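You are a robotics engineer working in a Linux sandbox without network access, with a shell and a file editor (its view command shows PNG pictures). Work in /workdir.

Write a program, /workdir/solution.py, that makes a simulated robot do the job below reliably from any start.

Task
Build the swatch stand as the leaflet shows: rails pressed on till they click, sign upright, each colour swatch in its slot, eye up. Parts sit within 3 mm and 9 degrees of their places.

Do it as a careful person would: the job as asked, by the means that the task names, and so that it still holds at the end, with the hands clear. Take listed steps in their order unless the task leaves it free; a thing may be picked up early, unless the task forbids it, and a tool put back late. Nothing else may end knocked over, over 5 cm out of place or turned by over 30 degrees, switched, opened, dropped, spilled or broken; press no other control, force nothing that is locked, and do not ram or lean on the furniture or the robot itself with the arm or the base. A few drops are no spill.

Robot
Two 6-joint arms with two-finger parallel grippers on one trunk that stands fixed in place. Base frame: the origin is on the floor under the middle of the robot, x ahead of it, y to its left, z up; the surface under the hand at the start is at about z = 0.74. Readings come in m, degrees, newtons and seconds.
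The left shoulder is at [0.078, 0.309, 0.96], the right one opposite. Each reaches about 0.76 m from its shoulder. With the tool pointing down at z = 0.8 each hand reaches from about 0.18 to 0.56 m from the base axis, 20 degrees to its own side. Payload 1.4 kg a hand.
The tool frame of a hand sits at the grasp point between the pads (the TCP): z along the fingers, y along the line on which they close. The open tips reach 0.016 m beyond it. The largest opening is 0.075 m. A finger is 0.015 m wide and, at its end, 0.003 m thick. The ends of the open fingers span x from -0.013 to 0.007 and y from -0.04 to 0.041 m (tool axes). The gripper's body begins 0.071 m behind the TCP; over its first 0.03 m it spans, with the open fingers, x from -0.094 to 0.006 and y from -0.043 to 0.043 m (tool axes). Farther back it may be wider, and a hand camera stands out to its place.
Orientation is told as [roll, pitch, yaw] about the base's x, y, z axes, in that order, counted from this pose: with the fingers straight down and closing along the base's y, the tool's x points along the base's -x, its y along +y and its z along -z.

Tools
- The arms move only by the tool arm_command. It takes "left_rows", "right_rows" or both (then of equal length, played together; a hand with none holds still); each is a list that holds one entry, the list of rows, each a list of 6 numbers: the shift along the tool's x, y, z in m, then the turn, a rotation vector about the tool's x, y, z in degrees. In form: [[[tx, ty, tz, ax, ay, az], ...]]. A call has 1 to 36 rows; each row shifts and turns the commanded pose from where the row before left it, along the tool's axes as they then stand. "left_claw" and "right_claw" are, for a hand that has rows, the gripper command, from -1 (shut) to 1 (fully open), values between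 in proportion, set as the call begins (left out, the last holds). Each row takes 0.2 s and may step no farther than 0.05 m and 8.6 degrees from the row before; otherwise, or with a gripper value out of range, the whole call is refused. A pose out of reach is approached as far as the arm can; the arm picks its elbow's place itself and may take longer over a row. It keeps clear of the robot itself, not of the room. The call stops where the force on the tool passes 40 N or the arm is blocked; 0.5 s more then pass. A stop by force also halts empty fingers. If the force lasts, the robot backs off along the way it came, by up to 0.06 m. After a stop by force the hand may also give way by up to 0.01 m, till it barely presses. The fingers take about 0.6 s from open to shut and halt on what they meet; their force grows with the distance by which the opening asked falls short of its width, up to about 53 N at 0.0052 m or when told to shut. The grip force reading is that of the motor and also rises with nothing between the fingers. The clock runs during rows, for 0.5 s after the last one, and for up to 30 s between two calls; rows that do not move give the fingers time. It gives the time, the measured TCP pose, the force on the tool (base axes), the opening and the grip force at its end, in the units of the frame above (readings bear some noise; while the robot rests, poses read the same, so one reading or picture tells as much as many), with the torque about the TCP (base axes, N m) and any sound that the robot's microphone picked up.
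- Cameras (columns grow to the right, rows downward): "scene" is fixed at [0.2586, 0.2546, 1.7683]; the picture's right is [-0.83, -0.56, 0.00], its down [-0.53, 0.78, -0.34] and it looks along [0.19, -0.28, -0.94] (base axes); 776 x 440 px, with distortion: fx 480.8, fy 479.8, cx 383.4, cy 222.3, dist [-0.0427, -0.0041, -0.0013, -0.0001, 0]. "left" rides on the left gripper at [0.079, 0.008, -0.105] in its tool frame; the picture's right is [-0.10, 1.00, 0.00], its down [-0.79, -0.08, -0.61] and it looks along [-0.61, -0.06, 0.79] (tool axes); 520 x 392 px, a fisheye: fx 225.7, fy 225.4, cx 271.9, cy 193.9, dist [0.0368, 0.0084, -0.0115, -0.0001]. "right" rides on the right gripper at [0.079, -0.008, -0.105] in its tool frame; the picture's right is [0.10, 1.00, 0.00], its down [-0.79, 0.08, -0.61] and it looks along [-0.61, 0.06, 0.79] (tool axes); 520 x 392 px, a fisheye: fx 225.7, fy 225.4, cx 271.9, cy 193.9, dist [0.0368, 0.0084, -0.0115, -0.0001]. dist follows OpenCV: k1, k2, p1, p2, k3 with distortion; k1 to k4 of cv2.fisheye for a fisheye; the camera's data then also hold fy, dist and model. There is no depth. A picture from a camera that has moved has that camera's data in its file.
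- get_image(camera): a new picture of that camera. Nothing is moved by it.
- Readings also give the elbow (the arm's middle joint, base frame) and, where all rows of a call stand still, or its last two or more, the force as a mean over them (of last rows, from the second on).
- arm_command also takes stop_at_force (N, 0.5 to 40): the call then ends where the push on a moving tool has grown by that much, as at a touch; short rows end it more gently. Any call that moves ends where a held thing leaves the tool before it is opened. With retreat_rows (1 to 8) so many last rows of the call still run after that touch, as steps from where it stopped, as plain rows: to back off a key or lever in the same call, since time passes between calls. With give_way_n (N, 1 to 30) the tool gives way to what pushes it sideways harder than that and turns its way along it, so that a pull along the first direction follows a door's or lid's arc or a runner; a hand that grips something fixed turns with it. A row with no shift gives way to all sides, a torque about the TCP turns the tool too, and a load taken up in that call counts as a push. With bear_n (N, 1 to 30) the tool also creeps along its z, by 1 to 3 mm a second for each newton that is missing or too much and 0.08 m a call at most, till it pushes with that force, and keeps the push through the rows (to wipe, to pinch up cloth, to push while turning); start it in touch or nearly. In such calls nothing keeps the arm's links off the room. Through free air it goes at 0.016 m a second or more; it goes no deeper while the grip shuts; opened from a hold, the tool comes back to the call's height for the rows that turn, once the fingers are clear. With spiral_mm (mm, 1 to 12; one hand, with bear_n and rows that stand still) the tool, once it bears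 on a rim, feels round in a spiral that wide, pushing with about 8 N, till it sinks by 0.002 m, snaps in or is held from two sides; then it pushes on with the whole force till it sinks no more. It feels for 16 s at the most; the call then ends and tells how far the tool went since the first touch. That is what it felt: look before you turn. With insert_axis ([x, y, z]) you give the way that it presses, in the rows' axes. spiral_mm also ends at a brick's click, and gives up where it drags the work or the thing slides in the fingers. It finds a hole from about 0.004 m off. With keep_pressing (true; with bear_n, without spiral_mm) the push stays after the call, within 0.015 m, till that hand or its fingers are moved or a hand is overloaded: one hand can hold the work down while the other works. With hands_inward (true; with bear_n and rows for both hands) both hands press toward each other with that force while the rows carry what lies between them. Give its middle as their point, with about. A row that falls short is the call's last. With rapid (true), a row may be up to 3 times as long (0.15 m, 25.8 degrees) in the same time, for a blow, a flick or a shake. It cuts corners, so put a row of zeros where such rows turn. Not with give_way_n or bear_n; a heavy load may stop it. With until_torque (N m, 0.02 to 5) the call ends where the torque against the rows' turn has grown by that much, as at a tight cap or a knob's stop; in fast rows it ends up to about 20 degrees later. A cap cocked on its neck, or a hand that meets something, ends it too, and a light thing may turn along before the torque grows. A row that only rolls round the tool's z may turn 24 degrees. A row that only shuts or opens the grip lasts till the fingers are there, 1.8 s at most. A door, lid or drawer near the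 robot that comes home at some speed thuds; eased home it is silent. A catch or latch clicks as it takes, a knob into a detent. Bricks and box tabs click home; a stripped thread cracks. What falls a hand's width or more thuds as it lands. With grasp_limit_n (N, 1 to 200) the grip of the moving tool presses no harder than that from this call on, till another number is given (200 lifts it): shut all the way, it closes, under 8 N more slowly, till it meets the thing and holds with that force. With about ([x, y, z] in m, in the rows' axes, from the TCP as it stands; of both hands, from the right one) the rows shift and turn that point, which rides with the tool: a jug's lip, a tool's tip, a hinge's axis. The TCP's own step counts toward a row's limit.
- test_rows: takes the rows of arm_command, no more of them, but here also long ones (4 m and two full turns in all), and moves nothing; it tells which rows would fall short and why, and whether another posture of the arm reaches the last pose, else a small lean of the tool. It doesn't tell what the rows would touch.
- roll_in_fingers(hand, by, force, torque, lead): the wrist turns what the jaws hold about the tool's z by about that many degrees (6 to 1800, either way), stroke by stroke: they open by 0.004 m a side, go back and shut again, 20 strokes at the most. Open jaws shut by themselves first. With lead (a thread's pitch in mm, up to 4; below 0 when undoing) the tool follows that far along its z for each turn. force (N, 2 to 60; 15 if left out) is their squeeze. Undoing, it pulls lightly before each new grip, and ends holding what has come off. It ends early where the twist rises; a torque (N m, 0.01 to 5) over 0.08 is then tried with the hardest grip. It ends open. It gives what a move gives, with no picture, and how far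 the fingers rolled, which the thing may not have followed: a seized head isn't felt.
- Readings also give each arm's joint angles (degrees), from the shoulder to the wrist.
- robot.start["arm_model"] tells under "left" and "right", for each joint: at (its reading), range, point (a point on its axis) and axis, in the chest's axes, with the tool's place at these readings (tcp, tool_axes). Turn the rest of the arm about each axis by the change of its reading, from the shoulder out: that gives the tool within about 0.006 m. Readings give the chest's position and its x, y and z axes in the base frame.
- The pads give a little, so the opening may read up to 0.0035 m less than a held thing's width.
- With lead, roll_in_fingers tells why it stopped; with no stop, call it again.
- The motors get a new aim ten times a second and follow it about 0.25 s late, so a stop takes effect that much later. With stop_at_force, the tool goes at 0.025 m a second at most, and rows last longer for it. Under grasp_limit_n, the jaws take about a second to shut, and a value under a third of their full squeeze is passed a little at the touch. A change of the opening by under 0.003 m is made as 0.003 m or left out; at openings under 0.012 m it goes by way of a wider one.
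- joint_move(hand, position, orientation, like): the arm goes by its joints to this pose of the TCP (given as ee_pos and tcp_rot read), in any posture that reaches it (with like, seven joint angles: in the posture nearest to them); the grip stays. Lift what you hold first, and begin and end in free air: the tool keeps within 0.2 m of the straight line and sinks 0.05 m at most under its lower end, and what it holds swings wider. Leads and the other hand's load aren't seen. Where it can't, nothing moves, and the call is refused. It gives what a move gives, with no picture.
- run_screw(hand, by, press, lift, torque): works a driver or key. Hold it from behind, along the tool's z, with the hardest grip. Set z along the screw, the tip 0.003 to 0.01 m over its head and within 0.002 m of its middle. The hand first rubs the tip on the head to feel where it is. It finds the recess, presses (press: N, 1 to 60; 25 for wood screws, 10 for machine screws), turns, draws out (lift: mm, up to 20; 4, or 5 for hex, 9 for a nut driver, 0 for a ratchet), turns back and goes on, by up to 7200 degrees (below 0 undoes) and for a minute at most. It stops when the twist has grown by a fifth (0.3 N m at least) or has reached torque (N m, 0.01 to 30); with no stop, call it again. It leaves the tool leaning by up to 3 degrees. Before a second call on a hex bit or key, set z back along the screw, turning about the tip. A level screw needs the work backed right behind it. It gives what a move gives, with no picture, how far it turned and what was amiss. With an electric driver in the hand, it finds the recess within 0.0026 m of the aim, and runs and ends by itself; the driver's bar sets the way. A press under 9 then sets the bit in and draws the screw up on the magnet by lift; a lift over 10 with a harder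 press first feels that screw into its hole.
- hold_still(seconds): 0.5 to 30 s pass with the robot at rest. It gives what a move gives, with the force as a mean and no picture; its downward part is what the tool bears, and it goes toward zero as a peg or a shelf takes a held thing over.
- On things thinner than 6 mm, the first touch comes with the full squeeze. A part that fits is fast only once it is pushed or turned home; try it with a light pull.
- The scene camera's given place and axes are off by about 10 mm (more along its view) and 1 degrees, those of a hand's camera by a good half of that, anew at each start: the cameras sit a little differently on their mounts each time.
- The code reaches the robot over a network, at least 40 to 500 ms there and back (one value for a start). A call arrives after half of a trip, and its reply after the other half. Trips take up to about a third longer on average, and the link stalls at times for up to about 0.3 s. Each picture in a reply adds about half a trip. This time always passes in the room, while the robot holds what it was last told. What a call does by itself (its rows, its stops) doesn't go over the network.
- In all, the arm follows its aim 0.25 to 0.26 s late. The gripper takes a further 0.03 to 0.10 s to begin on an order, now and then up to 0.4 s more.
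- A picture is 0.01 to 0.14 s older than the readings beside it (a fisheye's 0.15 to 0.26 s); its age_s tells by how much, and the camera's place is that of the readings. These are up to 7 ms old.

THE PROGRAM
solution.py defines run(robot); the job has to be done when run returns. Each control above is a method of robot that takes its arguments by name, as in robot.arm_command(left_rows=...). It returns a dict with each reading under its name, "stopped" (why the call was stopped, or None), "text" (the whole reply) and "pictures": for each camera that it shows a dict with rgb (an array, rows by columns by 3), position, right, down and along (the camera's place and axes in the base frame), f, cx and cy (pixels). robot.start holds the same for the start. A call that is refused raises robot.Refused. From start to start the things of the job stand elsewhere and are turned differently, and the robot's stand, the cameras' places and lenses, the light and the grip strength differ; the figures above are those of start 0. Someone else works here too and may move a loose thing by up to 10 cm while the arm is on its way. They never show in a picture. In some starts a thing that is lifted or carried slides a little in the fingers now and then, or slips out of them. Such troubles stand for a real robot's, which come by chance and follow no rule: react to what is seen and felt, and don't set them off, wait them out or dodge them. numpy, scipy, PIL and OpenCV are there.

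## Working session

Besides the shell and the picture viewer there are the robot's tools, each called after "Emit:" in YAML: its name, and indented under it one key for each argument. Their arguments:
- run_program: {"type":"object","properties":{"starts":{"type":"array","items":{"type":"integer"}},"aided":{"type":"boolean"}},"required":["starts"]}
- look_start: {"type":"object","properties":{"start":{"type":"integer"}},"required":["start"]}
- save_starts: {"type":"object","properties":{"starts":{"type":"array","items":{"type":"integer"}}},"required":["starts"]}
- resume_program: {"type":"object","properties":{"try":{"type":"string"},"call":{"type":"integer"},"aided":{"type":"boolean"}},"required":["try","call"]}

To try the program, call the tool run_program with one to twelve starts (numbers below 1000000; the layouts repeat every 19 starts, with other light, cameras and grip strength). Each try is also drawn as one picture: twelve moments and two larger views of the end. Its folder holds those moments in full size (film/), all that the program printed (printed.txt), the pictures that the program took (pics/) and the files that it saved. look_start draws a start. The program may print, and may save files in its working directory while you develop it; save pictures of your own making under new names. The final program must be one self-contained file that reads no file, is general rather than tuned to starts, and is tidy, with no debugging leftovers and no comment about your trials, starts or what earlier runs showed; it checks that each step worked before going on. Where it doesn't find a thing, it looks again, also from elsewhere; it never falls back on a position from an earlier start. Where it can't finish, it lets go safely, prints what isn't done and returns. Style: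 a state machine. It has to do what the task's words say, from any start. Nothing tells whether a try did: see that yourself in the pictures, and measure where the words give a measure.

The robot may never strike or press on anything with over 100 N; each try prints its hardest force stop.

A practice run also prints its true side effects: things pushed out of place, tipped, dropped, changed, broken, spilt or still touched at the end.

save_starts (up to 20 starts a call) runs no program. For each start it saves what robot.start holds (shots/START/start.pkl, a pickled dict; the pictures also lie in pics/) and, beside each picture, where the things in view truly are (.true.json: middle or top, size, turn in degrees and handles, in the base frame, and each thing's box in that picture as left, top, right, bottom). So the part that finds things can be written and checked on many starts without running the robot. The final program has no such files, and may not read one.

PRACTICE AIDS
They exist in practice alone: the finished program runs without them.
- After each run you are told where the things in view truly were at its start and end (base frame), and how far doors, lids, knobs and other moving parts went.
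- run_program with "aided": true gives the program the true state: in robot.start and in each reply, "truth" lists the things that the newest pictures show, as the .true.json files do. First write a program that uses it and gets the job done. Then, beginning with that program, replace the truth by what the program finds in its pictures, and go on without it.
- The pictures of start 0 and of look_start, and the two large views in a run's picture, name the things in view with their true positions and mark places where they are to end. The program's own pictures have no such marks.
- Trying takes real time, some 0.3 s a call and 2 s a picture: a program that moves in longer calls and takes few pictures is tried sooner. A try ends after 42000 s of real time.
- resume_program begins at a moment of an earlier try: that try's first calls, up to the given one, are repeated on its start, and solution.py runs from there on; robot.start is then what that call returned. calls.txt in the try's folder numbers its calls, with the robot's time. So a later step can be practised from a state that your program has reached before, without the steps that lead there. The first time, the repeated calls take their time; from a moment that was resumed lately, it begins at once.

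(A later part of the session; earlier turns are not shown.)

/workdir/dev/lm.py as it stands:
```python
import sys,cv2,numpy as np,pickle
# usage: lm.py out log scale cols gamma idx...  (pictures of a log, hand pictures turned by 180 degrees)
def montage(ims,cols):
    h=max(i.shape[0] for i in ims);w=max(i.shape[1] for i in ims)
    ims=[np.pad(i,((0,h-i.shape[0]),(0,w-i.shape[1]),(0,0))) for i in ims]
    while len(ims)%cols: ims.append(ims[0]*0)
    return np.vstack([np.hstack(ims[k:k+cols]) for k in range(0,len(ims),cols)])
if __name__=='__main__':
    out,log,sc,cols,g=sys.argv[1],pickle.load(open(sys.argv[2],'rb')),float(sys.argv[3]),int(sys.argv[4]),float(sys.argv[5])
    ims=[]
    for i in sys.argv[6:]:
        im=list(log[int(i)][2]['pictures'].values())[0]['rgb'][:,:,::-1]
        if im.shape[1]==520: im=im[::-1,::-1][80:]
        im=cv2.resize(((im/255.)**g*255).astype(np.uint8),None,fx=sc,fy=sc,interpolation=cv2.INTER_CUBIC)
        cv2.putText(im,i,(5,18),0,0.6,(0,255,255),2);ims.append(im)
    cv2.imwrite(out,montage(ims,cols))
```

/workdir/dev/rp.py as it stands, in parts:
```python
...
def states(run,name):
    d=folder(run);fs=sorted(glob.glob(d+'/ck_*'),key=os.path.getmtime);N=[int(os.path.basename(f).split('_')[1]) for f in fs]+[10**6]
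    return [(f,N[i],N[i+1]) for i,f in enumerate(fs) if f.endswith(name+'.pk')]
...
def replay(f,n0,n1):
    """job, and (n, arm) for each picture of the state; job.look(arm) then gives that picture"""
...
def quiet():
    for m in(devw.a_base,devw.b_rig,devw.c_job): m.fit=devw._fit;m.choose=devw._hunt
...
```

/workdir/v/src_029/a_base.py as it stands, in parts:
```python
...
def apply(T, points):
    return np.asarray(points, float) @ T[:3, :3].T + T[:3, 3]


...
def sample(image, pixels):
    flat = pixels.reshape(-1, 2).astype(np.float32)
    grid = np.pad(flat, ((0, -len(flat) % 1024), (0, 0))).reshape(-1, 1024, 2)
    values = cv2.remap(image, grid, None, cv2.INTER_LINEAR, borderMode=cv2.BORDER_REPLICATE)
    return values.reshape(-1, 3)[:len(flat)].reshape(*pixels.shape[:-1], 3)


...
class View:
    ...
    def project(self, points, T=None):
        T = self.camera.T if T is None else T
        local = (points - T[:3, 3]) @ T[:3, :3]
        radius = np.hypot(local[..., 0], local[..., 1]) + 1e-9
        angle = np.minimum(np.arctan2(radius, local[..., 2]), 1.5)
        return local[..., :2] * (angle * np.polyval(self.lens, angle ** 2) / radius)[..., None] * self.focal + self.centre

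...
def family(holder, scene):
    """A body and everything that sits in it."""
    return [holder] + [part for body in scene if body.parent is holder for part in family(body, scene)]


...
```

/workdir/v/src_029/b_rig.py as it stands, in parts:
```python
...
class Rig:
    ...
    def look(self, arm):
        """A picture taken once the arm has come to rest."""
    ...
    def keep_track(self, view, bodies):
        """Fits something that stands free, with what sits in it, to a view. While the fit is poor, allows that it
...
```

```bash
cd /workdir; cat dev/devw.py; cat dev/sm.py; cat dev/rp.py; cat dev/pv.py; cat dev/ed.py; cat dev/mk.py; cat dev/stub.sh
```

```text
"""development wrapper: logs calls, fits and checkpoints"""
import sys,os,time,pickle,json,traceback,glob
os.environ['OMP_NUM_THREADS']=os.environ['OPENBLAS_NUM_THREADS']='1'
sys.path[:0]=['/workdir/src','/workdir/dev']
import a_base,b_rig,c_job
from c_job import *
cv2.setNumThreads(1)
np.set_printoptions(precision=1,suppress=True,linewidth=220)
SKIP=0;N=[0];LAST=[None];JOB=[None];IM={}
def say(*a):
    with open('say.txt','a') as f: print(*[round(float(x),2) if isinstance(x,(float,np.floating)) else x for x in a],file=f)
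class Proxy:
    def __init__(s,robot): s.robot=robot;s.start=robot.start;s.Refused=robot.Refused
    def __getattr__(s,name):
        def f(**kw):
            r=getattr(s.robot,name)(**kw);N[0]+=1;LAST[0]=r
            rec={k:v for k,v in r.items() if k!='pictures'}
            if 'pictures' in r and r['pictures']:
                rec['pictures']={c:{**p,'rgb':cv2.imencode('.jpg',p['rgb'],[1,97,cv2.IMWRITE_JPEG_SAMPLING_FACTOR,cv2.IMWRITE_JPEG_SAMPLING_FACTOR_444])[1]} for c,p in r['pictures'].items()}
            with open('calls.pk','ab') as g: pickle.dump((N[0],name,kw,rec),g)
            return r
        return f
def overlay(view,marks,tag,q):
    n=getattr(view,'n',N[0])
    with open('marks.pk','ab') as g: pickle.dump((n,tag,q,marks.pixels.astype(np.float32),marks.agreement(marks.pixels).astype(np.float16) if len(marks) else []),g)
_fit=a_base.fit;_hunt=a_base.choose;depth=[0]
def fit(view,frames,mk,need,**k):
    rel=[inv(view.arm.T)@f.T for f in frames];R=view.arm.T[:3,:3]
    q=_fit(view,frames,mk,need,**k)
    if not depth[0]:
        for f,A in list(zip(frames,rel))[:1]:
            d=difference(A,inv(view.arm.T)@f.T);m=mk();say('   see',getattr(view,'n',N[0]),f.name+'+'*(len(frames)>1),q,'OK' if q>=need else 'FAIL',len(m),'d',R@d[:3],np.degrees(R@d[3:]))
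        overlay(view,m,frames[0].name,q)
    return q
def hunt(views,body,scene,*a,**k):
    depth[0]+=1
    try: q=_hunt(views,body,scene,*a,**k)
    finally: depth[0]-=1
    if q: say('   hunt',N[0],body.name,q,body.T[:3,3],yaw_of(body.T),'up',body.T[:3,2])
    if q:
        for v in views[:1] if len(views)==1 or body.holder else []: overlay(v,Marks.on_bodies(v,[body],list({*scene,body})),body.name,q)
    return q
for m in(a_base,b_rig,c_job): m.fit=fit;m.choose=hunt
Arm.astray=False;Job.hands_gap=185
class Dev(Job):
    def note(s,*a): say('  #',*a)
    def look(s,arm):
        v=super().look(arm);v.n=N[0];s.truth=LAST[0].get('truth');return v
    def play(s,arm,commands,opening=None,rest=3,**o):
        s.q0=arm.joints;ok=super().play(arm,commands,opening,rest,**o);r=s.reply
        ex=[l for l in r['text'].split('\n') if l.strip() and not any(l.startswith(k) for k in('time_s','left_','right_','chest','left joints','right joints'))]
        if not getattr(s,'inmove',0) or ex or not ok: say('  ',N[0],arm.name[0],'play',o or '',arm.T[:3,3],'F',r[arm.name+'_force'],'op',arm.opening,r['stopped'] or '',ex or '')
        return ok
    def move(s,arm,*T,**o):
        s.inmove=1;dr,fr=arm.droop.copy(),arm.friction.copy()
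        for t in T:
            if arm.room(t)<0: say('   !! unreachable',t[:3,3],arm.inverse(t))
        ok=super().move(arm,*T,**o);s.inmove=0;d=difference(T[-1],arm.T)
        with open('moves.pk','ab') as g: pickle.dump(dict(n=N[0],h=arm.name,q0=s.q0,q=arm.joints,goal=arm.aim(T[-1]),cmd=arm.inverse(arm.command)[0],head=arm.heading,droop=dr,fr=fr,ok=ok,o=o,held=bool(arm.held),mean=arm.mean),g)
        say('  ',N[0],arm.name[0],'to',T[-1][:3,3],'err',d[:3],np.degrees(d[3:]),'F',np.round(s.reply[arm.name+'_force']),'op',arm.opening)
        return ok
    def step(s,state):
        rb=s.robot;s.robot=None;rp=s.reply;s.reply={k:v for k,v in rp.items() if k!='pictures'}
        vw=s.views;s.views={}
        c=s.__class__;s.__class__=Dev;pickle.dump((s,state.__name__),open(f'ck_{N[0]:04d}_{state.__name__}.pk','wb'));s.robot=rb;s.__class__=c;s.views=vw
        say('==',N[0],state.__name__,'t',s.reply['time_s'],'cpu',time.process_time())
        if state.__name__=='back_off' and s.todo and SKIP and s.troubles>=SKIP and not any(a.held for a in s.arms) and s.todo[0].kind=='swatch':
            p=s.todo.pop(0);s.troubles=0;say('  # SKIP',p.name);s.lost=[t for t in s.lost if t is not p];s.scene.remove(p)
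            if not s.todo: return s.finish
        return super().step(state)
def resume(robot):
    """the checkpoint whose clock matches robot.start, if any"""
    if not os.path.exists('/workdir/dev/resume.txt'): return None
    for f in open('/workdir/dev/resume.txt').read().split():
        for g in glob.glob('/workdir/runs/'+f):
            s,name=pickle.load(open(g,'rb'))
            if robot.start.get('time_s',1)>0:
                N[0]=int(os.path.basename(g).split('_')[1]);return s,name
def run(robot,cls=Dev,first=None):
    p=Proxy(robot);got=resume(robot)
    if got: s,name=got;s.__class__=cls;s.robot=p;state=getattr(s,first or name)
    else: s=cls(p);state=None
    try: s.run(state)
    except Exception: say(traceback.format_exc());print(traceback.format_exc()[-150:])
    for a in s.arms: say(a.name,'off',np.degrees(a.mean[:6]),'sag',np.degrees(a.mean[6:12]),'fr',a.friction,'mount',a.camera.mean[:3,3])
    say('end',N[0],'t',s.reply['time_s'],'cpu',time.process_time(),'plinth',s.plinth.T[:3,3],yaw_of(s.plinth.T))
"""sm.py run [v]: one line per part"""
import sys,glob,re
for d in sorted(glob.glob(f'/workdir/runs/{sys.argv[1]}*')):
    L=open(d+'/say.txt').read().split('\n');print('**',d.split('/')[-1]);line='';n=0;cur=None
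    for l in L:
        if l.startswith('=='): n=l.split()[1];st=l.split()[2]
        if '# grasp' in l:
            w=l.split();line+=f" ; {n} {w[2][:4]}{'R' if w[3]=='rail' else ''} {[x for x in w if x in('left','right')][0][0]}"
        elif '# in ' in l: line+=' in'+re.findall(r'-?[\d.]+',l)[2]
        elif '# felt' in l: line+=' f'+re.findall(r'-?[\d.]+',l)[4]
        elif '# left' in l: w=re.findall(r'-?[\d.]+',l);line+=f' |{w[0]} z{w[3]} r{w[4]}' if st!='inspect' else f' i{w[0][1:]}/{w[3]}'
        elif 'heard' in l: line+=' <'+re.search(r"heard: ([^']*)",l)[1]+'>'
        elif 'TROUBLE' in l: line+=f' !{n} {st}: '+l.split('TROUBLE ')[1]+'!'
        elif '# located' in l: line+=' loc '+' '.join(l.split()[2:5])
        elif '# SKIP' in l: line+=' SKIP'
        elif '# plan' in l: line+=' draw-'+l.split()[2][0]
        elif 'stopped' in l: line+=' STOP@'+l.split()[0]
        elif 'Error' in l or l.startswith('end'): line+='\n'+l
    if len(sys.argv)<3: line=re.sub(r' ; \d+ \w+ [lr] in-?[0-3]\.\d? (<snap>|\|0\.[6-9]\d? z\S+ r\S+)(?= ;| i| draw)','.',line);line=re.sub(r' i\.[6-9]\d?/-?[0-2]\.\d?',',',line);line=re.sub(r'( loc [a-z ]+ 0.0( \S+)??)(?= loc| !)','~',line)
    print(line[:900]+(' ... '+line[-70:] if len(line)>900 else ''))
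"""replay helpers"""
from pv import *
sys.path.insert(0,'/workdir/src');from c_job import *
import devw;sys.modules['wrap']=devw
np.set_printoptions(precision=2,suppress=True,linewidth=200)
def ck(d,n=None):
    fs=sorted(glob.glob(d+'/ck_*'));fs=[f for f in fs if n is None or int(os.path.basename(f).split('_')[1])<=n];f=fs[-1]
    return pickle.load(open(f,'rb'))[0],int(os.path.basename(f).split('_')[1])
def picture(r,name): p=r['pictures'][name];return {**p,'rgb':cv2.imdecode(p['rgb'],1)}
def rebuild(s):
    """today's geometry on an old checkpoint"""
    B=Belief()
    for b in s.scene+s.unseen+[s.plinth,s.sign]: b.normals=getattr(b,'normals',np.eye(3));b.kind=getattr(b,'kind',b.name)
    for b,new in [(s.plinth,make_plinth(B)),(s.sign,make_sign(B))]+[(r,make_rail(B,k)) for k,r in s.rails.items()]+[(w,make_swatch(B)) for w in s.swatches]:
        if new.name=='swatch': new.colour[:]=b.colour[0]
        for a in('normals','low','high','colour','points','tangents','holes'): setattr(b,a,getattr(new,a))
def calls(d):
    if d not in CALLS: CALLS[d]={k:(nm,kw,r) for k,nm,kw,r in recs(d+'/calls.pk')}
    return CALLS[d]
def states(run,name):
    d=folder(run);fs=sorted(glob.glob(d+'/ck_*'),key=os.path.getmtime);N=[int(os.path.basename(f).split('_')[1]) for f in fs]+[10**6]
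    return [(f,N[i],N[i+1]) for i,f in enumerate(fs) if f.endswith(name+'.pk')]
class Rep:
    def get_image(s,camera): return {'pictures':{camera:picture(s.r,camera)}}
def replay(f,n0,n1):
    """job, and (n, arm) for each picture of the state; job.look(arm) then gives that picture"""
    s=pickle.load(open(f,'rb'))[0];rebuild(s);s.__class__=Job;s.robot=Rep();C=calls(os.path.dirname(f));s.play=lambda *a,**k:True
    def gen():
        for k in range(n0+1,min(n1,max(C))+1):
            nm,kw,r=C[k]
            if nm!='get_image':
                for a in s.arms:a.read(r)
            elif not(k+2 in C and C[k+2][1]==kw and all(not any(x) for x in list(C[k+1][1].values())[0][0])):
                s.robot.r=r;yield k,[a for a in s.arms if a.name==kw['camera']][0]
    return s,gen()
def around(view,body,half=45,sc=5,text='',scene=None):
    c=np.clip(view.project(apply(body.T,(0,0,body.height/2))).astype(int),half,(520-half,392-half))
    return draw(view,[Marks.on_bodies(view,[body],scene or [body])],sc,(*(c-half),*(c+half)),text)
def quiet():
    for m in(devw.a_base,devw.b_rig,devw.c_job): m.fit=devw._fit;m.choose=devw._hunt
CALLS={}
def case(run,n):
    """job state just before picture n (earlier pictures since the checkpoint are skipped), and the view"""
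    d=folder(run);s,n0=ck(d,n-1);rebuild(s)
    if d not in CALLS: CALLS[d]={k:(nm,kw,r) for k,nm,kw,r in recs(d+'/calls.pk')}
    for k in range(n0+1,n):
        nm,kw,r=CALLS[d][k]
        if nm!='get_image':
            for a in s.arms:a.read(r)
    nm,kw,r=CALLS[d][n];arm=[a for a in s.arms if a.name==kw['camera']][0]
    return s,arm,View(arm,picture(r,arm.name),s.scene)
def draw(view,marks,sc=3,crop=(40,20,480,280),text=''):
    im=cv2.resize(view.rgb[:,:,::-1].astype(np.uint8),None,fx=sc,fy=sc,interpolation=cv2.INTER_CUBIC)
    for m in marks:
        for u,g in zip(m.pixels,m.agreement(m.pixels) if len(m) else []): cv2.circle(im,tuple(((u+.5)*sc*16-8).astype(int)),int(6+3*sc),(0,255,0) if g>.4 else (0,0,255),-1,cv2.LINE_AA,4)
    x0,y0,x1,y1=[int(c*sc) for c in crop];im=np.ascontiguousarray(im[y0:y1,x0:x1][::-1,::-1]);cv2.putText(im,text,(5,16),0,.5,(0,255,255),1);return im
"""pv.py run scale cols idx... : logged pictures with fit marks, turned by 180 degrees -> v/a.png ; idx may be n, n:x0,y0,x1,y1 ; -n = no marks"""
import sys,pickle,cv2,numpy as np,glob,os
from lm import montage
def recs(p):
    out=[]
    if os.path.exists(p):
      with open(p,'rb') as f:
        while 1:
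            try: out.append(pickle.load(f))
            except EOFError: break
    return out
def folder(r): return sorted(glob.glob(f'/workdir/runs/{r}'))[-1]
def pics(d):
    return {n:{c:{**p,'rgb':p['rgb']} for c,p in r['pictures'].items()} for n,_,_,r in recs(d+'/calls.pk') if 'pictures' in r}
if __name__=='__main__':
    os.system('rm -f /workdir/v/a.png');sc,cols=float(sys.argv[2]),int(sys.argv[3]);ims=[];crop=(40,20,480,280);d=None;auto=0
    for a in [sys.argv[1]]+sys.argv[4:]:
        if 'start' in a: d=folder(a);P=pics(d);M=recs(d+'/marks.pk');continue
        if a[0]=='c': auto=int(a[1:]);continue
        if ',' in a: auto=0;crop=tuple(map(int,a.split(',')));continue
        n=min(P,key=lambda k:abs(k-abs(int(a))));p=list(P[n].values())[0];im=cv2.imdecode(p['rgb'],1)[:,:,::-1]
        im=cv2.resize(((im/255.)**.85*255).astype(np.uint8),None,fx=sc,fy=sc,interpolation=cv2.INTER_CUBIC);t=str(n)
        for k,tag,q,px,ag in {m[1]:m for m in sorted((m for m in M if m[0]==n),key=lambda m:m[2])}.values():
            if k==n and a[0]!='-':
                t+=f' {tag[:8]} {q:.2f}'
                for u,g in zip(px,ag): cv2.circle(im,tuple(((u+.5)*sc*16-8).astype(int)),int(6+3*sc),(0,255,0) if g>.4 else (0,0,255),-1,cv2.LINE_AA,4)
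        if auto:
            c=np.clip([m[3] for m in M if m[0]==n and len(m[3])][-1].mean(0).astype(int),auto,(520-auto,392-auto));crop=(*(c-auto),*(c+auto))
        x0,y0,x1,y1=[int(c*sc) for c in crop];im=np.ascontiguousarray(im[y0:y1,x0:x1][::-1,::-1]);cv2.putText(im,t,(5,16),0,.5,(0,255,255),1);ims.append(im)
    cv2.imwrite('/workdir/v/a.png',montage(ims,cols))
class Ed:
    def __init__(s,n): s.p=f'/workdir/src/{n}.py';s.t=open(s.p).read()
    def __enter__(s): return s
    def __exit__(s,e,*a):
        if not e: compile(s.t,s.p,'exec');open(s.p,'w').write(s.t)
    def rep(s,a,b,n=1): assert s.t.count(a)==n,(s.t.count(a),a);s.t=s.t.replace(a,b)
    def span(s,a,b,new):
        assert s.t.count(a)==1,(s.t.count(a),a);i=s.t.index(a);j=s.t.index(b,i+1) if b else len(s.t);s.t=s.t[:i]+new+s.t[j:]
"""builds the self-contained program"""
import re,sys
a,b,c=[open(f'/workdir/src/{n}.py').read() for n in('a_base','b_rig','c_job')]
b=b.split('\n',1)[1];c=c.split('\n',1)[1]
t=a.rstrip()+'\n\n'+b.rstrip()+'\n\n'+c.rstrip()+'\n'
t=re.sub(r'    def note\(self, \*words\):\n        pass\n\n','',t)
t=re.sub(r'    def step\(self, state\):\n        return state\(\)\n\n','',t)
t=''.join(l for l in t.splitlines(True) if not l.strip().startswith(('self.note(','self.info =')))
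t=t.replace('self.step(state)','state()').replace('def run(self, state=None):\n        state = state or self.calibrate','def run(self):\n        state = self.calibrate')
t+='\n\ndef run(robot):\n    Job(robot).run()\n'
compile(t,'s','exec');assert 'note(' not in t
open(sys.argv[1] if len(sys.argv)>1 else '/workdir/solution.py','w').write(t);print(len(t.splitlines()),'lines')
printf "import sys;sys.path.insert(0,'/workdir/dev')\nfrom devw import run\n" > /workdir/solution.py
```

```bash
cd /workdir; grep -n -B6 -A12 "slipped" runs/029_start22[014]/say.txt | cut -c1-200 | head -90; df -h /workdir | tail -1; du -sh runs
```

```text
runs/029_start220/say.txt-159-   see 79 middle rail 0.26 OK 109 d [-0.2 -0.3 -0.4] [ 0.2  0.1 -0. ]
runs/029_start220/say.txt-160-   80 r play  [ 524.1 -210.7  761.3] F [-2.0, -0.7, 1.9] op 31.8  
runs/029_start220/say.txt-161-   81 r to [ 524.1 -210.7  779.3] err [-0.7 -0.7 -6.2] [-0.1  0.6 -0.2] F [ 1.  0. -2.] op 31.8
runs/029_start220/say.txt-162-   82 r to [ 524.1 -210.7  826.3] err [-0.7 -1.2 -4.8] [-0.2  0.2  0.2] F [ 1.  0. -1.] op 31.8
runs/029_start220/say.txt-163-== 82 next_part t 228.2 cpu 42.62
runs/029_start220/say.txt-164-== 82 hand_over t 228.2 cpu 42.62
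runs/029_start220/say.txt:165:  # TROUBLE the middle rail slipped out of the fingers
runs/029_start220/say.txt-166-== 83 back_off t 230.1 cpu 42.73
runs/029_start220/say.txt-167-   84 r to [ 527.9 -228.3  911.6] err [0.8 1.5 3.2] [ 0.2 -0.5  0.3] F [ 3.  1. -1.] op 0.0
runs/029_start220/say.txt-168-   85 r to [ 330. -340.  930.] err [0.5 0.6 1.3] [ 0.1 -0.3 -0. ] F [ 3.  0. -0.] op 0.0
runs/029_start220/say.txt-169-== 85 search t 238.7 cpu 42.78
runs/029_start220/say.txt-170-   86 r to [ 472.3 -273.1  896.5] err [ 0.6 -2.2  1.9] [0.  0.  0.3] F [-3. -1. -0.] op 75.0
runs/029_start220/say.txt-171-   see 87 tray+ 0.0 FAIL 1 d [0. 0. 0.] [0. 0. 0.]
runs/029_start220/say.txt-172-   see 87 tray+ 0.85 OK 1113 d [-0.9  0.1 -0.6] [-0.1  0.1  0.1]
runs/029_start220/say.txt-173-   see 87 plinth+ 0.85 OK 29 d [-0.7  0.7  0.1] [ 0.  -0.  -0.2]
runs/029_start220/say.txt-174-   88 r to [ 512.2 -217.3  896.5] err [-0.8  2.1 -0.7] [-0.2  0.3 -0. ] F [-3. -1. -1.] op 75.0
runs/029_start220/say.txt-175-   see 89 tray+ 0.0 FAIL 0 d [0. 0. 0.] [0. 0. 0.]
runs/029_start220/say.txt-176-   see 89 tray+ 0.81 OK 722 d [ 0.8  1.7 -0.2] [-0.  -0.1  0.1]
runs/029_start220/say.txt-177-   see 89 plinth+ 0.0 FAIL 0 d [0. 0. 0.] [0. 0. 0.]
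--
runs/029_start221/say.txt-272-   see 150 plinth+ 0.85 OK 409 d [ 0.6 -0.7 -0.5] [-0.1  0.1 -0.2]
runs/029_start221/say.txt-273-   see 150 high rail 0.56 OK 130 d [ 0.5  2.5 -0.5] [ 0.8  0.5 -0. ]
runs/029_start221/say.txt-274-   see 150 high rail 0.56 OK 128 d [ 0.4  2.4 -0.4] [1.  0.5 0. ]
runs/029_start221/say.txt-275-   see 150 high rail 0.57 OK 125 d [ 0.   2.2 -0.1] [ 1.7  0.5 -0.1]
runs/029_start221/say.txt-276-   see 151 plinth+ 0.85 OK 976 d [0.7 1.1 1.2] [ 0.1 -0.1  0.1]
runs/029_start221/say.txt-277-   see 151 high rail 0.83 OK 211 d [-1.1  0.1  0.9] [-0.4  0.2  0.1]
runs/029_start221/say.txt:278:  # TROUBLE the high rail slipped out of the fingers
runs/029_start221/say.txt-279-== 152 back_off t 418.5 cpu 50.04
runs/029_start221/say.txt-280-   153 l to [331.4 -49.7 880.1] err [-0.1 -1.7  1.5] [-0.9 -0.8 -0.2] F [ 0. -0. -1.] op 0.0
runs/029_start221/say.txt-281-   154 l to [330. 340. 930.] err [ 0.2 -2.1  1.1] [ 0.2 -0.5 -0. ] F [1. 0. 0.] op 0.0
runs/029_start221/say.txt-282-   155 r to [ 330. -340.  930.] err [-1.6 -1.5 -0.1] [-0.1  0.2 -0.6] F [ 0. -0. -1.] op 0.0
runs/029_start221/say.txt-283-== 155 search t 430.8 cpu 50.12
runs/029_start221/say.txt-284-   156 r to [292.7 -88.9 896.5] err [ 0.1 -0.   1.2] [-0.   0.3 -0.1] F [ 0. -1.  1.] op 75.0
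runs/029_start221/say.txt-285-   see 157 tray+ 0.88 OK 99 d [-0.8  2.8  2.3] [0.4 0.1 0. ]
runs/029_start221/say.txt-286-   see 157 tray+ 0.8 OK 383 d [0.8 0.  0.6] [-0.1 -0.   0. ]
runs/029_start221/say.txt-287-   see 157 plinth+ 0.86 OK 547 d [ 0.4 -0.3  0.2] [-0.  0.  0.]
runs/029_start221/say.txt-288-   158 r to [ 353.5 -120.5  896.5] err [1.  0.5 2.4] [-0.1  0.1 -0.5] F [-2. -0. -1.] op 75.0
runs/029_start221/say.txt-289-   see 159 tray+ 0.85 OK 61 d [0.  0.6 0.9] [ 0.2  0.1 -0.1]
runs/029_start221/say.txt-290-   see 159 tray+ 0.0 FAIL 0 d [0. 0. 0.] [0. 0. 0.]
--
runs/029_start224/say.txt-92-   49 l to [549.  307.8 761.5] err [-0.9 -0.1 -1.4] [ 0.1  0.4 -0. ] F [-0. -1.  1.] op 31.8
runs/029_start224/say.txt-93-   see 50 tray+ 0.91 OK 450 d [-0.2  0.  -0.7] [ 0.   0.1 -0. ]
runs/029_start224/say.txt-94-   see 50 low rail 0.71 OK 277 d [ 0.   0.1 -0.2] [0. 0. 0.]
runs/029_start224/say.txt-95-   see 50 low rail 0.71 OK 277 d [ 0.   0.1 -0.2] [0.1 0.1 0.1]
runs/029_start224/say.txt-96-   51 l play  [548.7 308.9 760.2] F [1.5, -0.1, 2.6] op 21.0  
runs/029_start224/say.txt-97-   52 l to [548.7 308.9 778.2] err [-0.9  0.6 -2.8] [ 0.1  0.1 -0.1] F [-0.  0. -1.] op 21.0
runs/029_start224/say.txt:98:  # TROUBLE the low rail slipped out of the fingers
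runs/029_start224/say.txt-99-== 53 back_off t 173.0 cpu 35.38
runs/029_start224/say.txt-100-   54 l to [548.8 326.7 867.9] err [ 0.  -0.3 -2. ] [-0.  -0.2  0.2] F [-3. -1. -1.] op 0.0
runs/029_start224/say.txt-101-   55 l to [330. 340. 930.] err [ 0.3 -0.2  2.1] [-0.  -0.  -0.2] F [2. 0. 1.] op 0.0
runs/029_start224/say.txt-102-== 55 search t 182.6 cpu 35.44
runs/029_start224/say.txt-103-   56 l to [481.1 315.5 896.5] err [ 2.1 -0.1  2.2] [-0.1 -0.2 -0.2] F [-2. -0. -0.] op 74.9
runs/029_start224/say.txt-104-   see 57 tray+ 0.9 OK 860 d [-0.5 -0.1 -0. ] [-0.  0.  0.]
runs/029_start224/say.txt-105-   see 57 tray+ 0.84 OK 164 d [-0.4  0.1 -2.3] [ 0.2  0.  -0.1]
runs/029_start224/say.txt-106-   see 57 plinth 0.78 OK 100 d [ 1.7  5.1 -0.4] [ 0.   0.  -0.1]
runs/029_start224/say.txt-107-   58 l to [507.7 252.3 896.5] err [-1.4  0.4  0.1] [0.2 0.8 0.2] F [-1.  0.  1.] op 74.9
runs/029_start224/say.txt-108-   see 59 tray+ 0.79 OK 449 d [ 0.3 -0.2  0. ] [ 0.1 -0.   0. ]
runs/029_start224/say.txt-109-   see 59 tray+ 0.0 FAIL 0 d [0. 0. 0.] [0. 0. 0.]
runs/029_start224/say.txt-110-   see 59 plinth 0.0 FAIL 0 d [0. 0. 0.] [0. 0. 0.]
/dev/vda        252G   13G   69G  16% /
9.8G	runs
```

```bash
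cd /workdir; cat dev/sl0.py; OMP_NUM_THREADS=1 PYTHONPATH=dev python3 dev/sl0.py 029 2>&1 | cut -c1-260 | tail -30
```

```text
from rp import *
for d in sorted(glob.glob('/workdir/runs/'+sys.argv[1])):
    fs=sorted(glob.glob(d+'/ck_*'),key=os.path.getmtime);out=[]
    for a,b in zip(fs,fs[1:]):
        if a.endswith('carry.pk') and b.endswith(('insert.pk','lead_in.pk')):
            A,B=[pickle.load(open(f,'rb'))[0].todo[0] for f in(a,b)];M=A.mean if A.mean[0,0]*B.mean[0,0]>0 else A.mean@pose(rotation=rz(180))
            D=B.mean@inv(M);sh=apply(D,TIPS)-TIPS;r=Rotation.from_matrix(D[:3,:3]).as_rotvec(degrees=True)[1]
            out.append(f"{A.name[0].upper() if A.kind!='swatch' else ''}{np.hypot(sh[0],sh[2]):.0f}"+(f"/{r:.0f}" if abs(r)>1.5 else ''))
    print(d[-12:-9],d[-3:],' '.join(out))
Traceback (most recent call last):
  File "/workdir/dev/sl0.py", line 1, in <module>
    from rp import *
  File "/workdir/dev/rp.py", line 2, in <module>
    from pv import *
  File "/workdir/dev/pv.py", line 2, in <module>
    import sys,pickle,cv2,numpy as np,glob,os
ModuleNotFoundError: No module named 'cv2'
```

```bash
cd /workdir; grep -n "TROUBLE\|# track" runs/029_start230/say.txt | cut -c1-150; awk '/^== 397 pick/,/^== 4[5-9][0-9] /' runs/029_start230/say.txt | cut -c1-170 | head -90
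```

```text
836:  # track moved 235.65 435
837:  # TROUBLE the tray has moved
1058:  # track pushed 210.8 541
== 397 pick t 948.7 cpu 97.58
  # grasp yellow swatch 0.23 left 20.0 [ 0. 14.  0. 20.  0.  8.]
   398 r to [ 330. -340.  930.] err [-1.   0.2 -1.1] [0.3 0.7 0.3] F [-0.  0. -1.] op 0.0
   399 l to [502.4 276.7 853.9] err [ 1.1 -0.5 -0.4] [-0.1 -0.   0.2] F [-2. -1. -0.] op 20.0
   see 400 tray 0.42 OK 553 d [ 0.3  6.2 -0.6] [ 1.1  0.  -0.5]
   see 400 tray 0.42 OK 555 d [ 0.5  7.1 -0.6] [ 0.6  0.1 -0.5]
   see 400 tray 0.43 OK 553 d [ 0.4  6.8 -0.8] [ 0.9  0.1 -0.7]
   see 400 yellow swatch 0.42 OK 39 d [0.9 0.6 1. ] [ 0.  -0.4  0.2]
   401 l to [502.4 276.6 818.9] err [ 0.5  3.5 -0.4] [ 0.5 -0.3 -0.5] F [-1.  1.  1.] op 20.0
   see 402 tray 0.39 OK 576 d [ 0.5 -1.  -0.8] [-0.2 -0.1 -0.2]
   see 402 tray 0.41 OK 578 d [ 0.5 -1.  -1. ] [-0.2  0.1 -0.2]
   see 402 tray 0.41 OK 580 d [-0.1 -1.5 -2.1] [-0.5  0.2 -0.1]
   hunt 402 tray 0.77 [531.  325.2 739.2] -1.98 up [ 0. -0.  1.]
  # track moved 235.65 435
  # TROUBLE the tray has moved
== 402 back_off t 964.7 cpu 102.37
   403 l to [504.2 296.9 867.3] err [-1.2  0.5 -2.6] [ 0.4  0.6 -0. ] F [ 0. -0. -1.] op 20.0
   404 l to [330. 340. 930.] err [2.  0.2 0.8] [ 0.1 -0.1 -0.2] F [ 2. -1. -0.] op 20.0
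== 404 search t 976.7 cpu 102.44
== 404 draw_plinth t 976.7 cpu 102.44
  # room 24.32 22.67 1.46
== 404 next_part t 976.7 cpu 102.68
== 404 pick t 976.7 cpu 102.69
  # grasp yellow swatch 0.03 left 20.0 [ 0. 14.  0. 20.  0.  8.]
   405 l to [503.2 258.1 853.4] err [-1.  -0.5  1.2] [-0.   0.   0.1] F [-1.  0.  1.] op 20.0
   see 406 tray 0.42 OK 560 d [-1.1  6.4 -0.8] [0.3 0.2 0.1]
   see 406 tray 0.42 OK 559 d [-1.   6.6 -0.9] [0.2 0.3 0. ]
   see 406 tray 0.42 OK 552 d [-1.5  5.3 -2.2] [ 0.3  0.5 -0.1]
   see 406 yellow swatch 0.26 FAIL 40 d [0. 0. 0.] [0. 0. 0.]
   407 l to [503.5 262.2 818.4] err [-1.   2.8 -1.6] [ 0.2  0.2 -0.2] F [-3.  0.  1.] op 20.0
   see 408 tray 0.43 OK 578 d [-1.4  0.2 -0.9] [-0.1  0.2  0.1]
   see 408 tray 0.43 OK 581 d [-1.4  0.3 -0.9] [-0.1  0.2  0.1]
   see 408 tray 0.42 OK 579 d [-1.7 -0.3 -1.5] [-0.2  0.3  0.1]
   see 408 yellow swatch 0.25 FAIL 48 d [0. 0. 0.] [0. 0. 0.]
   409 l to [503.4 262.6 818.4] err [2.8 0.4 1.4] [ 0.1 -0.6 -0. ] F [-1.  1. -1.] op 20.0
   410 l to [503.5 262.5 793.4] err [-3.3 -0.9 -0.7] [-0.1  0.6  0.1] F [-1. -0.  0.] op 20.0
   see 411 tray 0.54 OK 510 d [-1.2 -1.4 -0.5] [-0.2  0.2  0.1]
   see 411 tray 0.53 OK 512 d [-1.3 -1.6 -0.5] [-0.2  0.1  0.1]
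   see 411 tray 0.55 OK 509 d [-1.5 -2.1 -1. ] [-0.2  0.1  0.1]
   hunt 411 tray 0.57 [530.3 325.3 738.8] -2.07 up [ 0. -0.  1.]
   see 411 yellow swatch 0.17 FAIL 53 d [0. 0. 0.] [0. 0. 0.]
   412 l to [503.2 262.2 793.4] err [ 0.8  0.3 -1.1] [ 0.2 -0.2  0.1] F [-0.  0. -0.] op 20.0
   413 l play  [503.5 263.1 792.7] F [-2.0, 0.3, 0.5] op 2.8  
   414 l to [503.5 263.1 810.7] err [-0.8  0.2 -1.1] [-0.   0.3  0. ] F [ 2.  0. -0.] op 2.8
   415 l to [503.5 263.1 857.7] err [ 0.2  0.3 -0.5] [-0.1  0.1  0.1] F [ 1. -1. -0.] op 2.8
== 415 next_part t 1005.8 cpu 109.72
== 415 carry t 1005.8 cpu 109.72
   417 l to [338.3  66.6 874.4] err [-0.2  0.3  2.4] [-0.2 -0.3 -0.2] F [ 1.  0. -1.] op 2.8
   418 r to [ 366.1 -121.6  870.5] err [-1.8 -1.2 -0.6] [-0.   0.6 -0.3] F [-0. -1.  0.] op 0.0
   see 419 plinth+ 0.8 OK 1036 d [-0.5 -1.3 -0.6] [-0.2  0.   0.2]
   see 419 yellow swatch 0.86 OK 39 d [-15.9   4.   -0.1] [ 0.8  0.  -0.4]
   see 420 plinth+ 0.65 OK 1080 d [-9.7  3.  -3.5] [ 0.4  1.3 -0.3]
   see 420 plinth+ 0.66 OK 1079 d [-9.9  3.4 -2.3] [ 0.3  0.6 -0. ]
   see 420 yellow swatch 0.47 OK 51 d [-0.3 -0.3  0.2] [-0.3  0.2  1.1]
   421 l to [353.6  66.2 833.9] err [-1.   0.5 -1.5] [-0.   0.3  0.1] F [-1.  1.  1.] op 2.8
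   see 422 plinth+ 0.79 OK 1038 d [ 0.1 -0.1  0. ] [-0. -0. -0.]
   see 422 yellow swatch 0.84 OK 20 d [-1.1 -0.  -1. ] [ 0.   0.1 -0. ]
   see 423 plinth+ 0.68 OK 1168 d [-1.1 -1.3 -0. ] [-0.2  0.2  0.2]
   see 423 plinth+ 0.67 OK 1169 d [-1.  -1.2 -0. ] [-0.1  0.1  0.3]
   see 423 yellow swatch 0.67 OK 47 d [ 0.  -0.   0.1] [ 0.  -0.  -0.1]
== 423 insert t 1023.5 cpu 111.9
   424 l to [354.3  66.2 823.8] err [-0.5 -0.5  1.3] [-0.3  0.   0.1] F [0. 1. 1.] op 2.8
   see 425 plinth+ 0.68 OK 1167 d [-0.2 -0.9  0.1] [-0.1  0.   0. ]
   see 425 plinth+ 0.69 OK 1161 d [-0.1 -0.8  0.1] [-0.1 -0.1  0.1]
   see 425 yellow swatch 0.66 OK 49 d [-0. -0. -0.] [-0.   0.1  0.1]
  # off [ 0.3 -0.  15.4  0.2 -0.1  0.1]
   426 l to [354.2  66.2 823.8] err [ 0.8 -0.1 -1.1] [0.1 0.1 0. ] F [-0.  1. -1.] op 2.8
   427 l to [354.2  66.2 823.8] err [-0.  -1.3 -0.1] [-0.4 -0.  -0.1] F [ 2. -2.  0.] op 2.8
   428 l to [354.1  66.2 809.8] err [ 0.3 -0.6  2.9] [-0.1 -0.3 -0.3] F [-1.  0.  1.] op 2.8
  # in [-0.5  0.6  2.8  0.1  0.3 -0.3]
== 428 feel t 1036.0 cpu 112.62
== 428 release t 1036.0 cpu 112.62
   429 l to [354.4  65.6 809.9] err [0.  0.  2.8] [0. 0. 0.] F [-1.  0.  2.] op 2.8
  # let go [-0.5  0.6  2.8  0.1  0.3 -0.3]
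   430 l play  [354.3  66.1 811.5] F [-1.3, 1.2, 1.4] op 18.0  
   431 l to [354.3  66.1 856.5] err [-1.2  0.7 -0.9] [ 0.   0.  -0.3] F [ 1.  0. -2.] op 18.0
== 431 check t 1041.9 cpu 112.63
   432 l to [366.3 221.9 828.1] err [0.  0.  0.9] [0.3 0.1 0.4] F [ 2.  0. -1.] op 0.0
   see 433 tray 0.47 FAIL 514 d [0. 0. 0.] [0. 0. 0.]
   see 433 plinth+ 0.67 OK 627 d [-0.4  0.3  0.4] [-0.1 -0.   0.1]
   see 433 plinth+ 0.67 OK 618 d [-0.4  0.3  0.4] [-0.1 -0.   0.1]
   see 433 yellow swatch 0.85 OK 33 d [ 0.  -0.2 -0.3] [ 1.6 -0.  -0.5]
  # left 0.85 [ 0.   0.1 -0.2 -1.6  0.1 -0.5]
== 433 next_part t 1046.5 cpu 113.35
== 433 pick t 1046.5 cpu 113.35
  # grasp pink swatch 0.0 right 20.0 [  0.  14. 180.  20.   0.   8.]
   434 l to [330. 340. 930.] err [ 1.9 -0.7 -0.4] [-0.1 -0.2  0. ] F [ 1. -0. -1.] op 0.0
   435 r to [ 489.  -198.2  854.3] err [1.  0.5 0.6] [-0.2 -0.3  0.4] F [-2.  0. -0.] op 20.0
   see 436 tray+ 0.75 OK 758 d [ 0.3 -0.8 -0.6] [-0.  -0.  -0.1]
   see 436 pink swatch 0.54 OK 28 d [-0.3 -0.1 -0. ] [-0.   0.2  0.2]
```

```bash
cd /workdir; python3 dev/pv.py 029_start230 1.3 3 40,0,480,340 400 402 406 408 411 433
```

```text
(no output)
```

View /workdir/v/a.png

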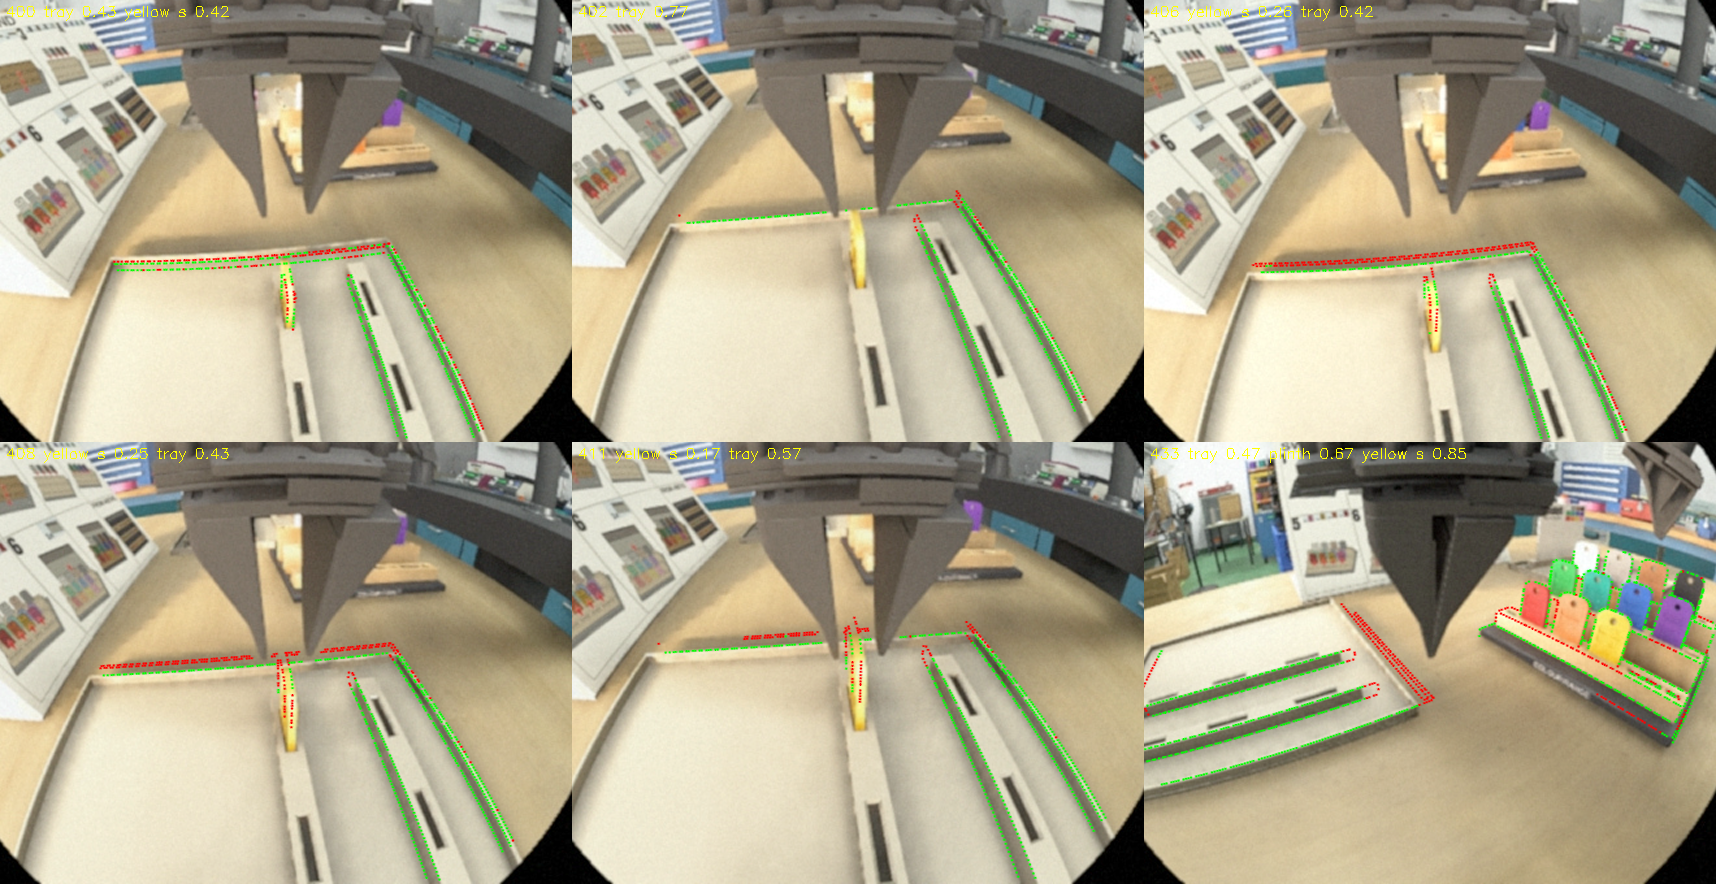

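```bash
cd /workdir; cat > dev/ts0.py <<'E'
from rp import *
quiet()
ims=[]
for run,n in (('029_start222',0),('029_start223',0),('029_start228',0),('029_start229',0)):
    st=states(run,'pick')[-3]
    s,gen=replay(*st)
    for k,arm in gen:
        v=s.look(arm);tray=s.todo[0].parent;s.keep_track(v,[b for b in family(tray,s.scene) if b is not s.todo[0]])
        # rectified top view of the strips at z=16
        xs,ys=np.meshgrid(np.arange(-100,-10,.2),np.arange(-110,110,.2),indexing='ij')
        P=apply(tray.T,np.stack([xs,ys,0*xs+16],-1));im=sample(v.rgb,v.project(P)).astype(np.uint8)[:,:,::-1].copy()
        for x,y in TRAY_PLACES:
            a=((y-15.35+110)*5,(x-2.3+100)*5);b=((y+15.35+110)*5,(x+2.3+100)*5)
            cv2.rectangle(im,tuple(int(round(c)) for c in a),tuple(int(round(c)) for c in b),(0,255,0),1)
        ims.append(im);break
cv2.imwrite('v/a.png',montage(ims,2))
E
OMP_NUM_THREADS=1 python3 dev/ts0.py
```

```text
(no output)
```

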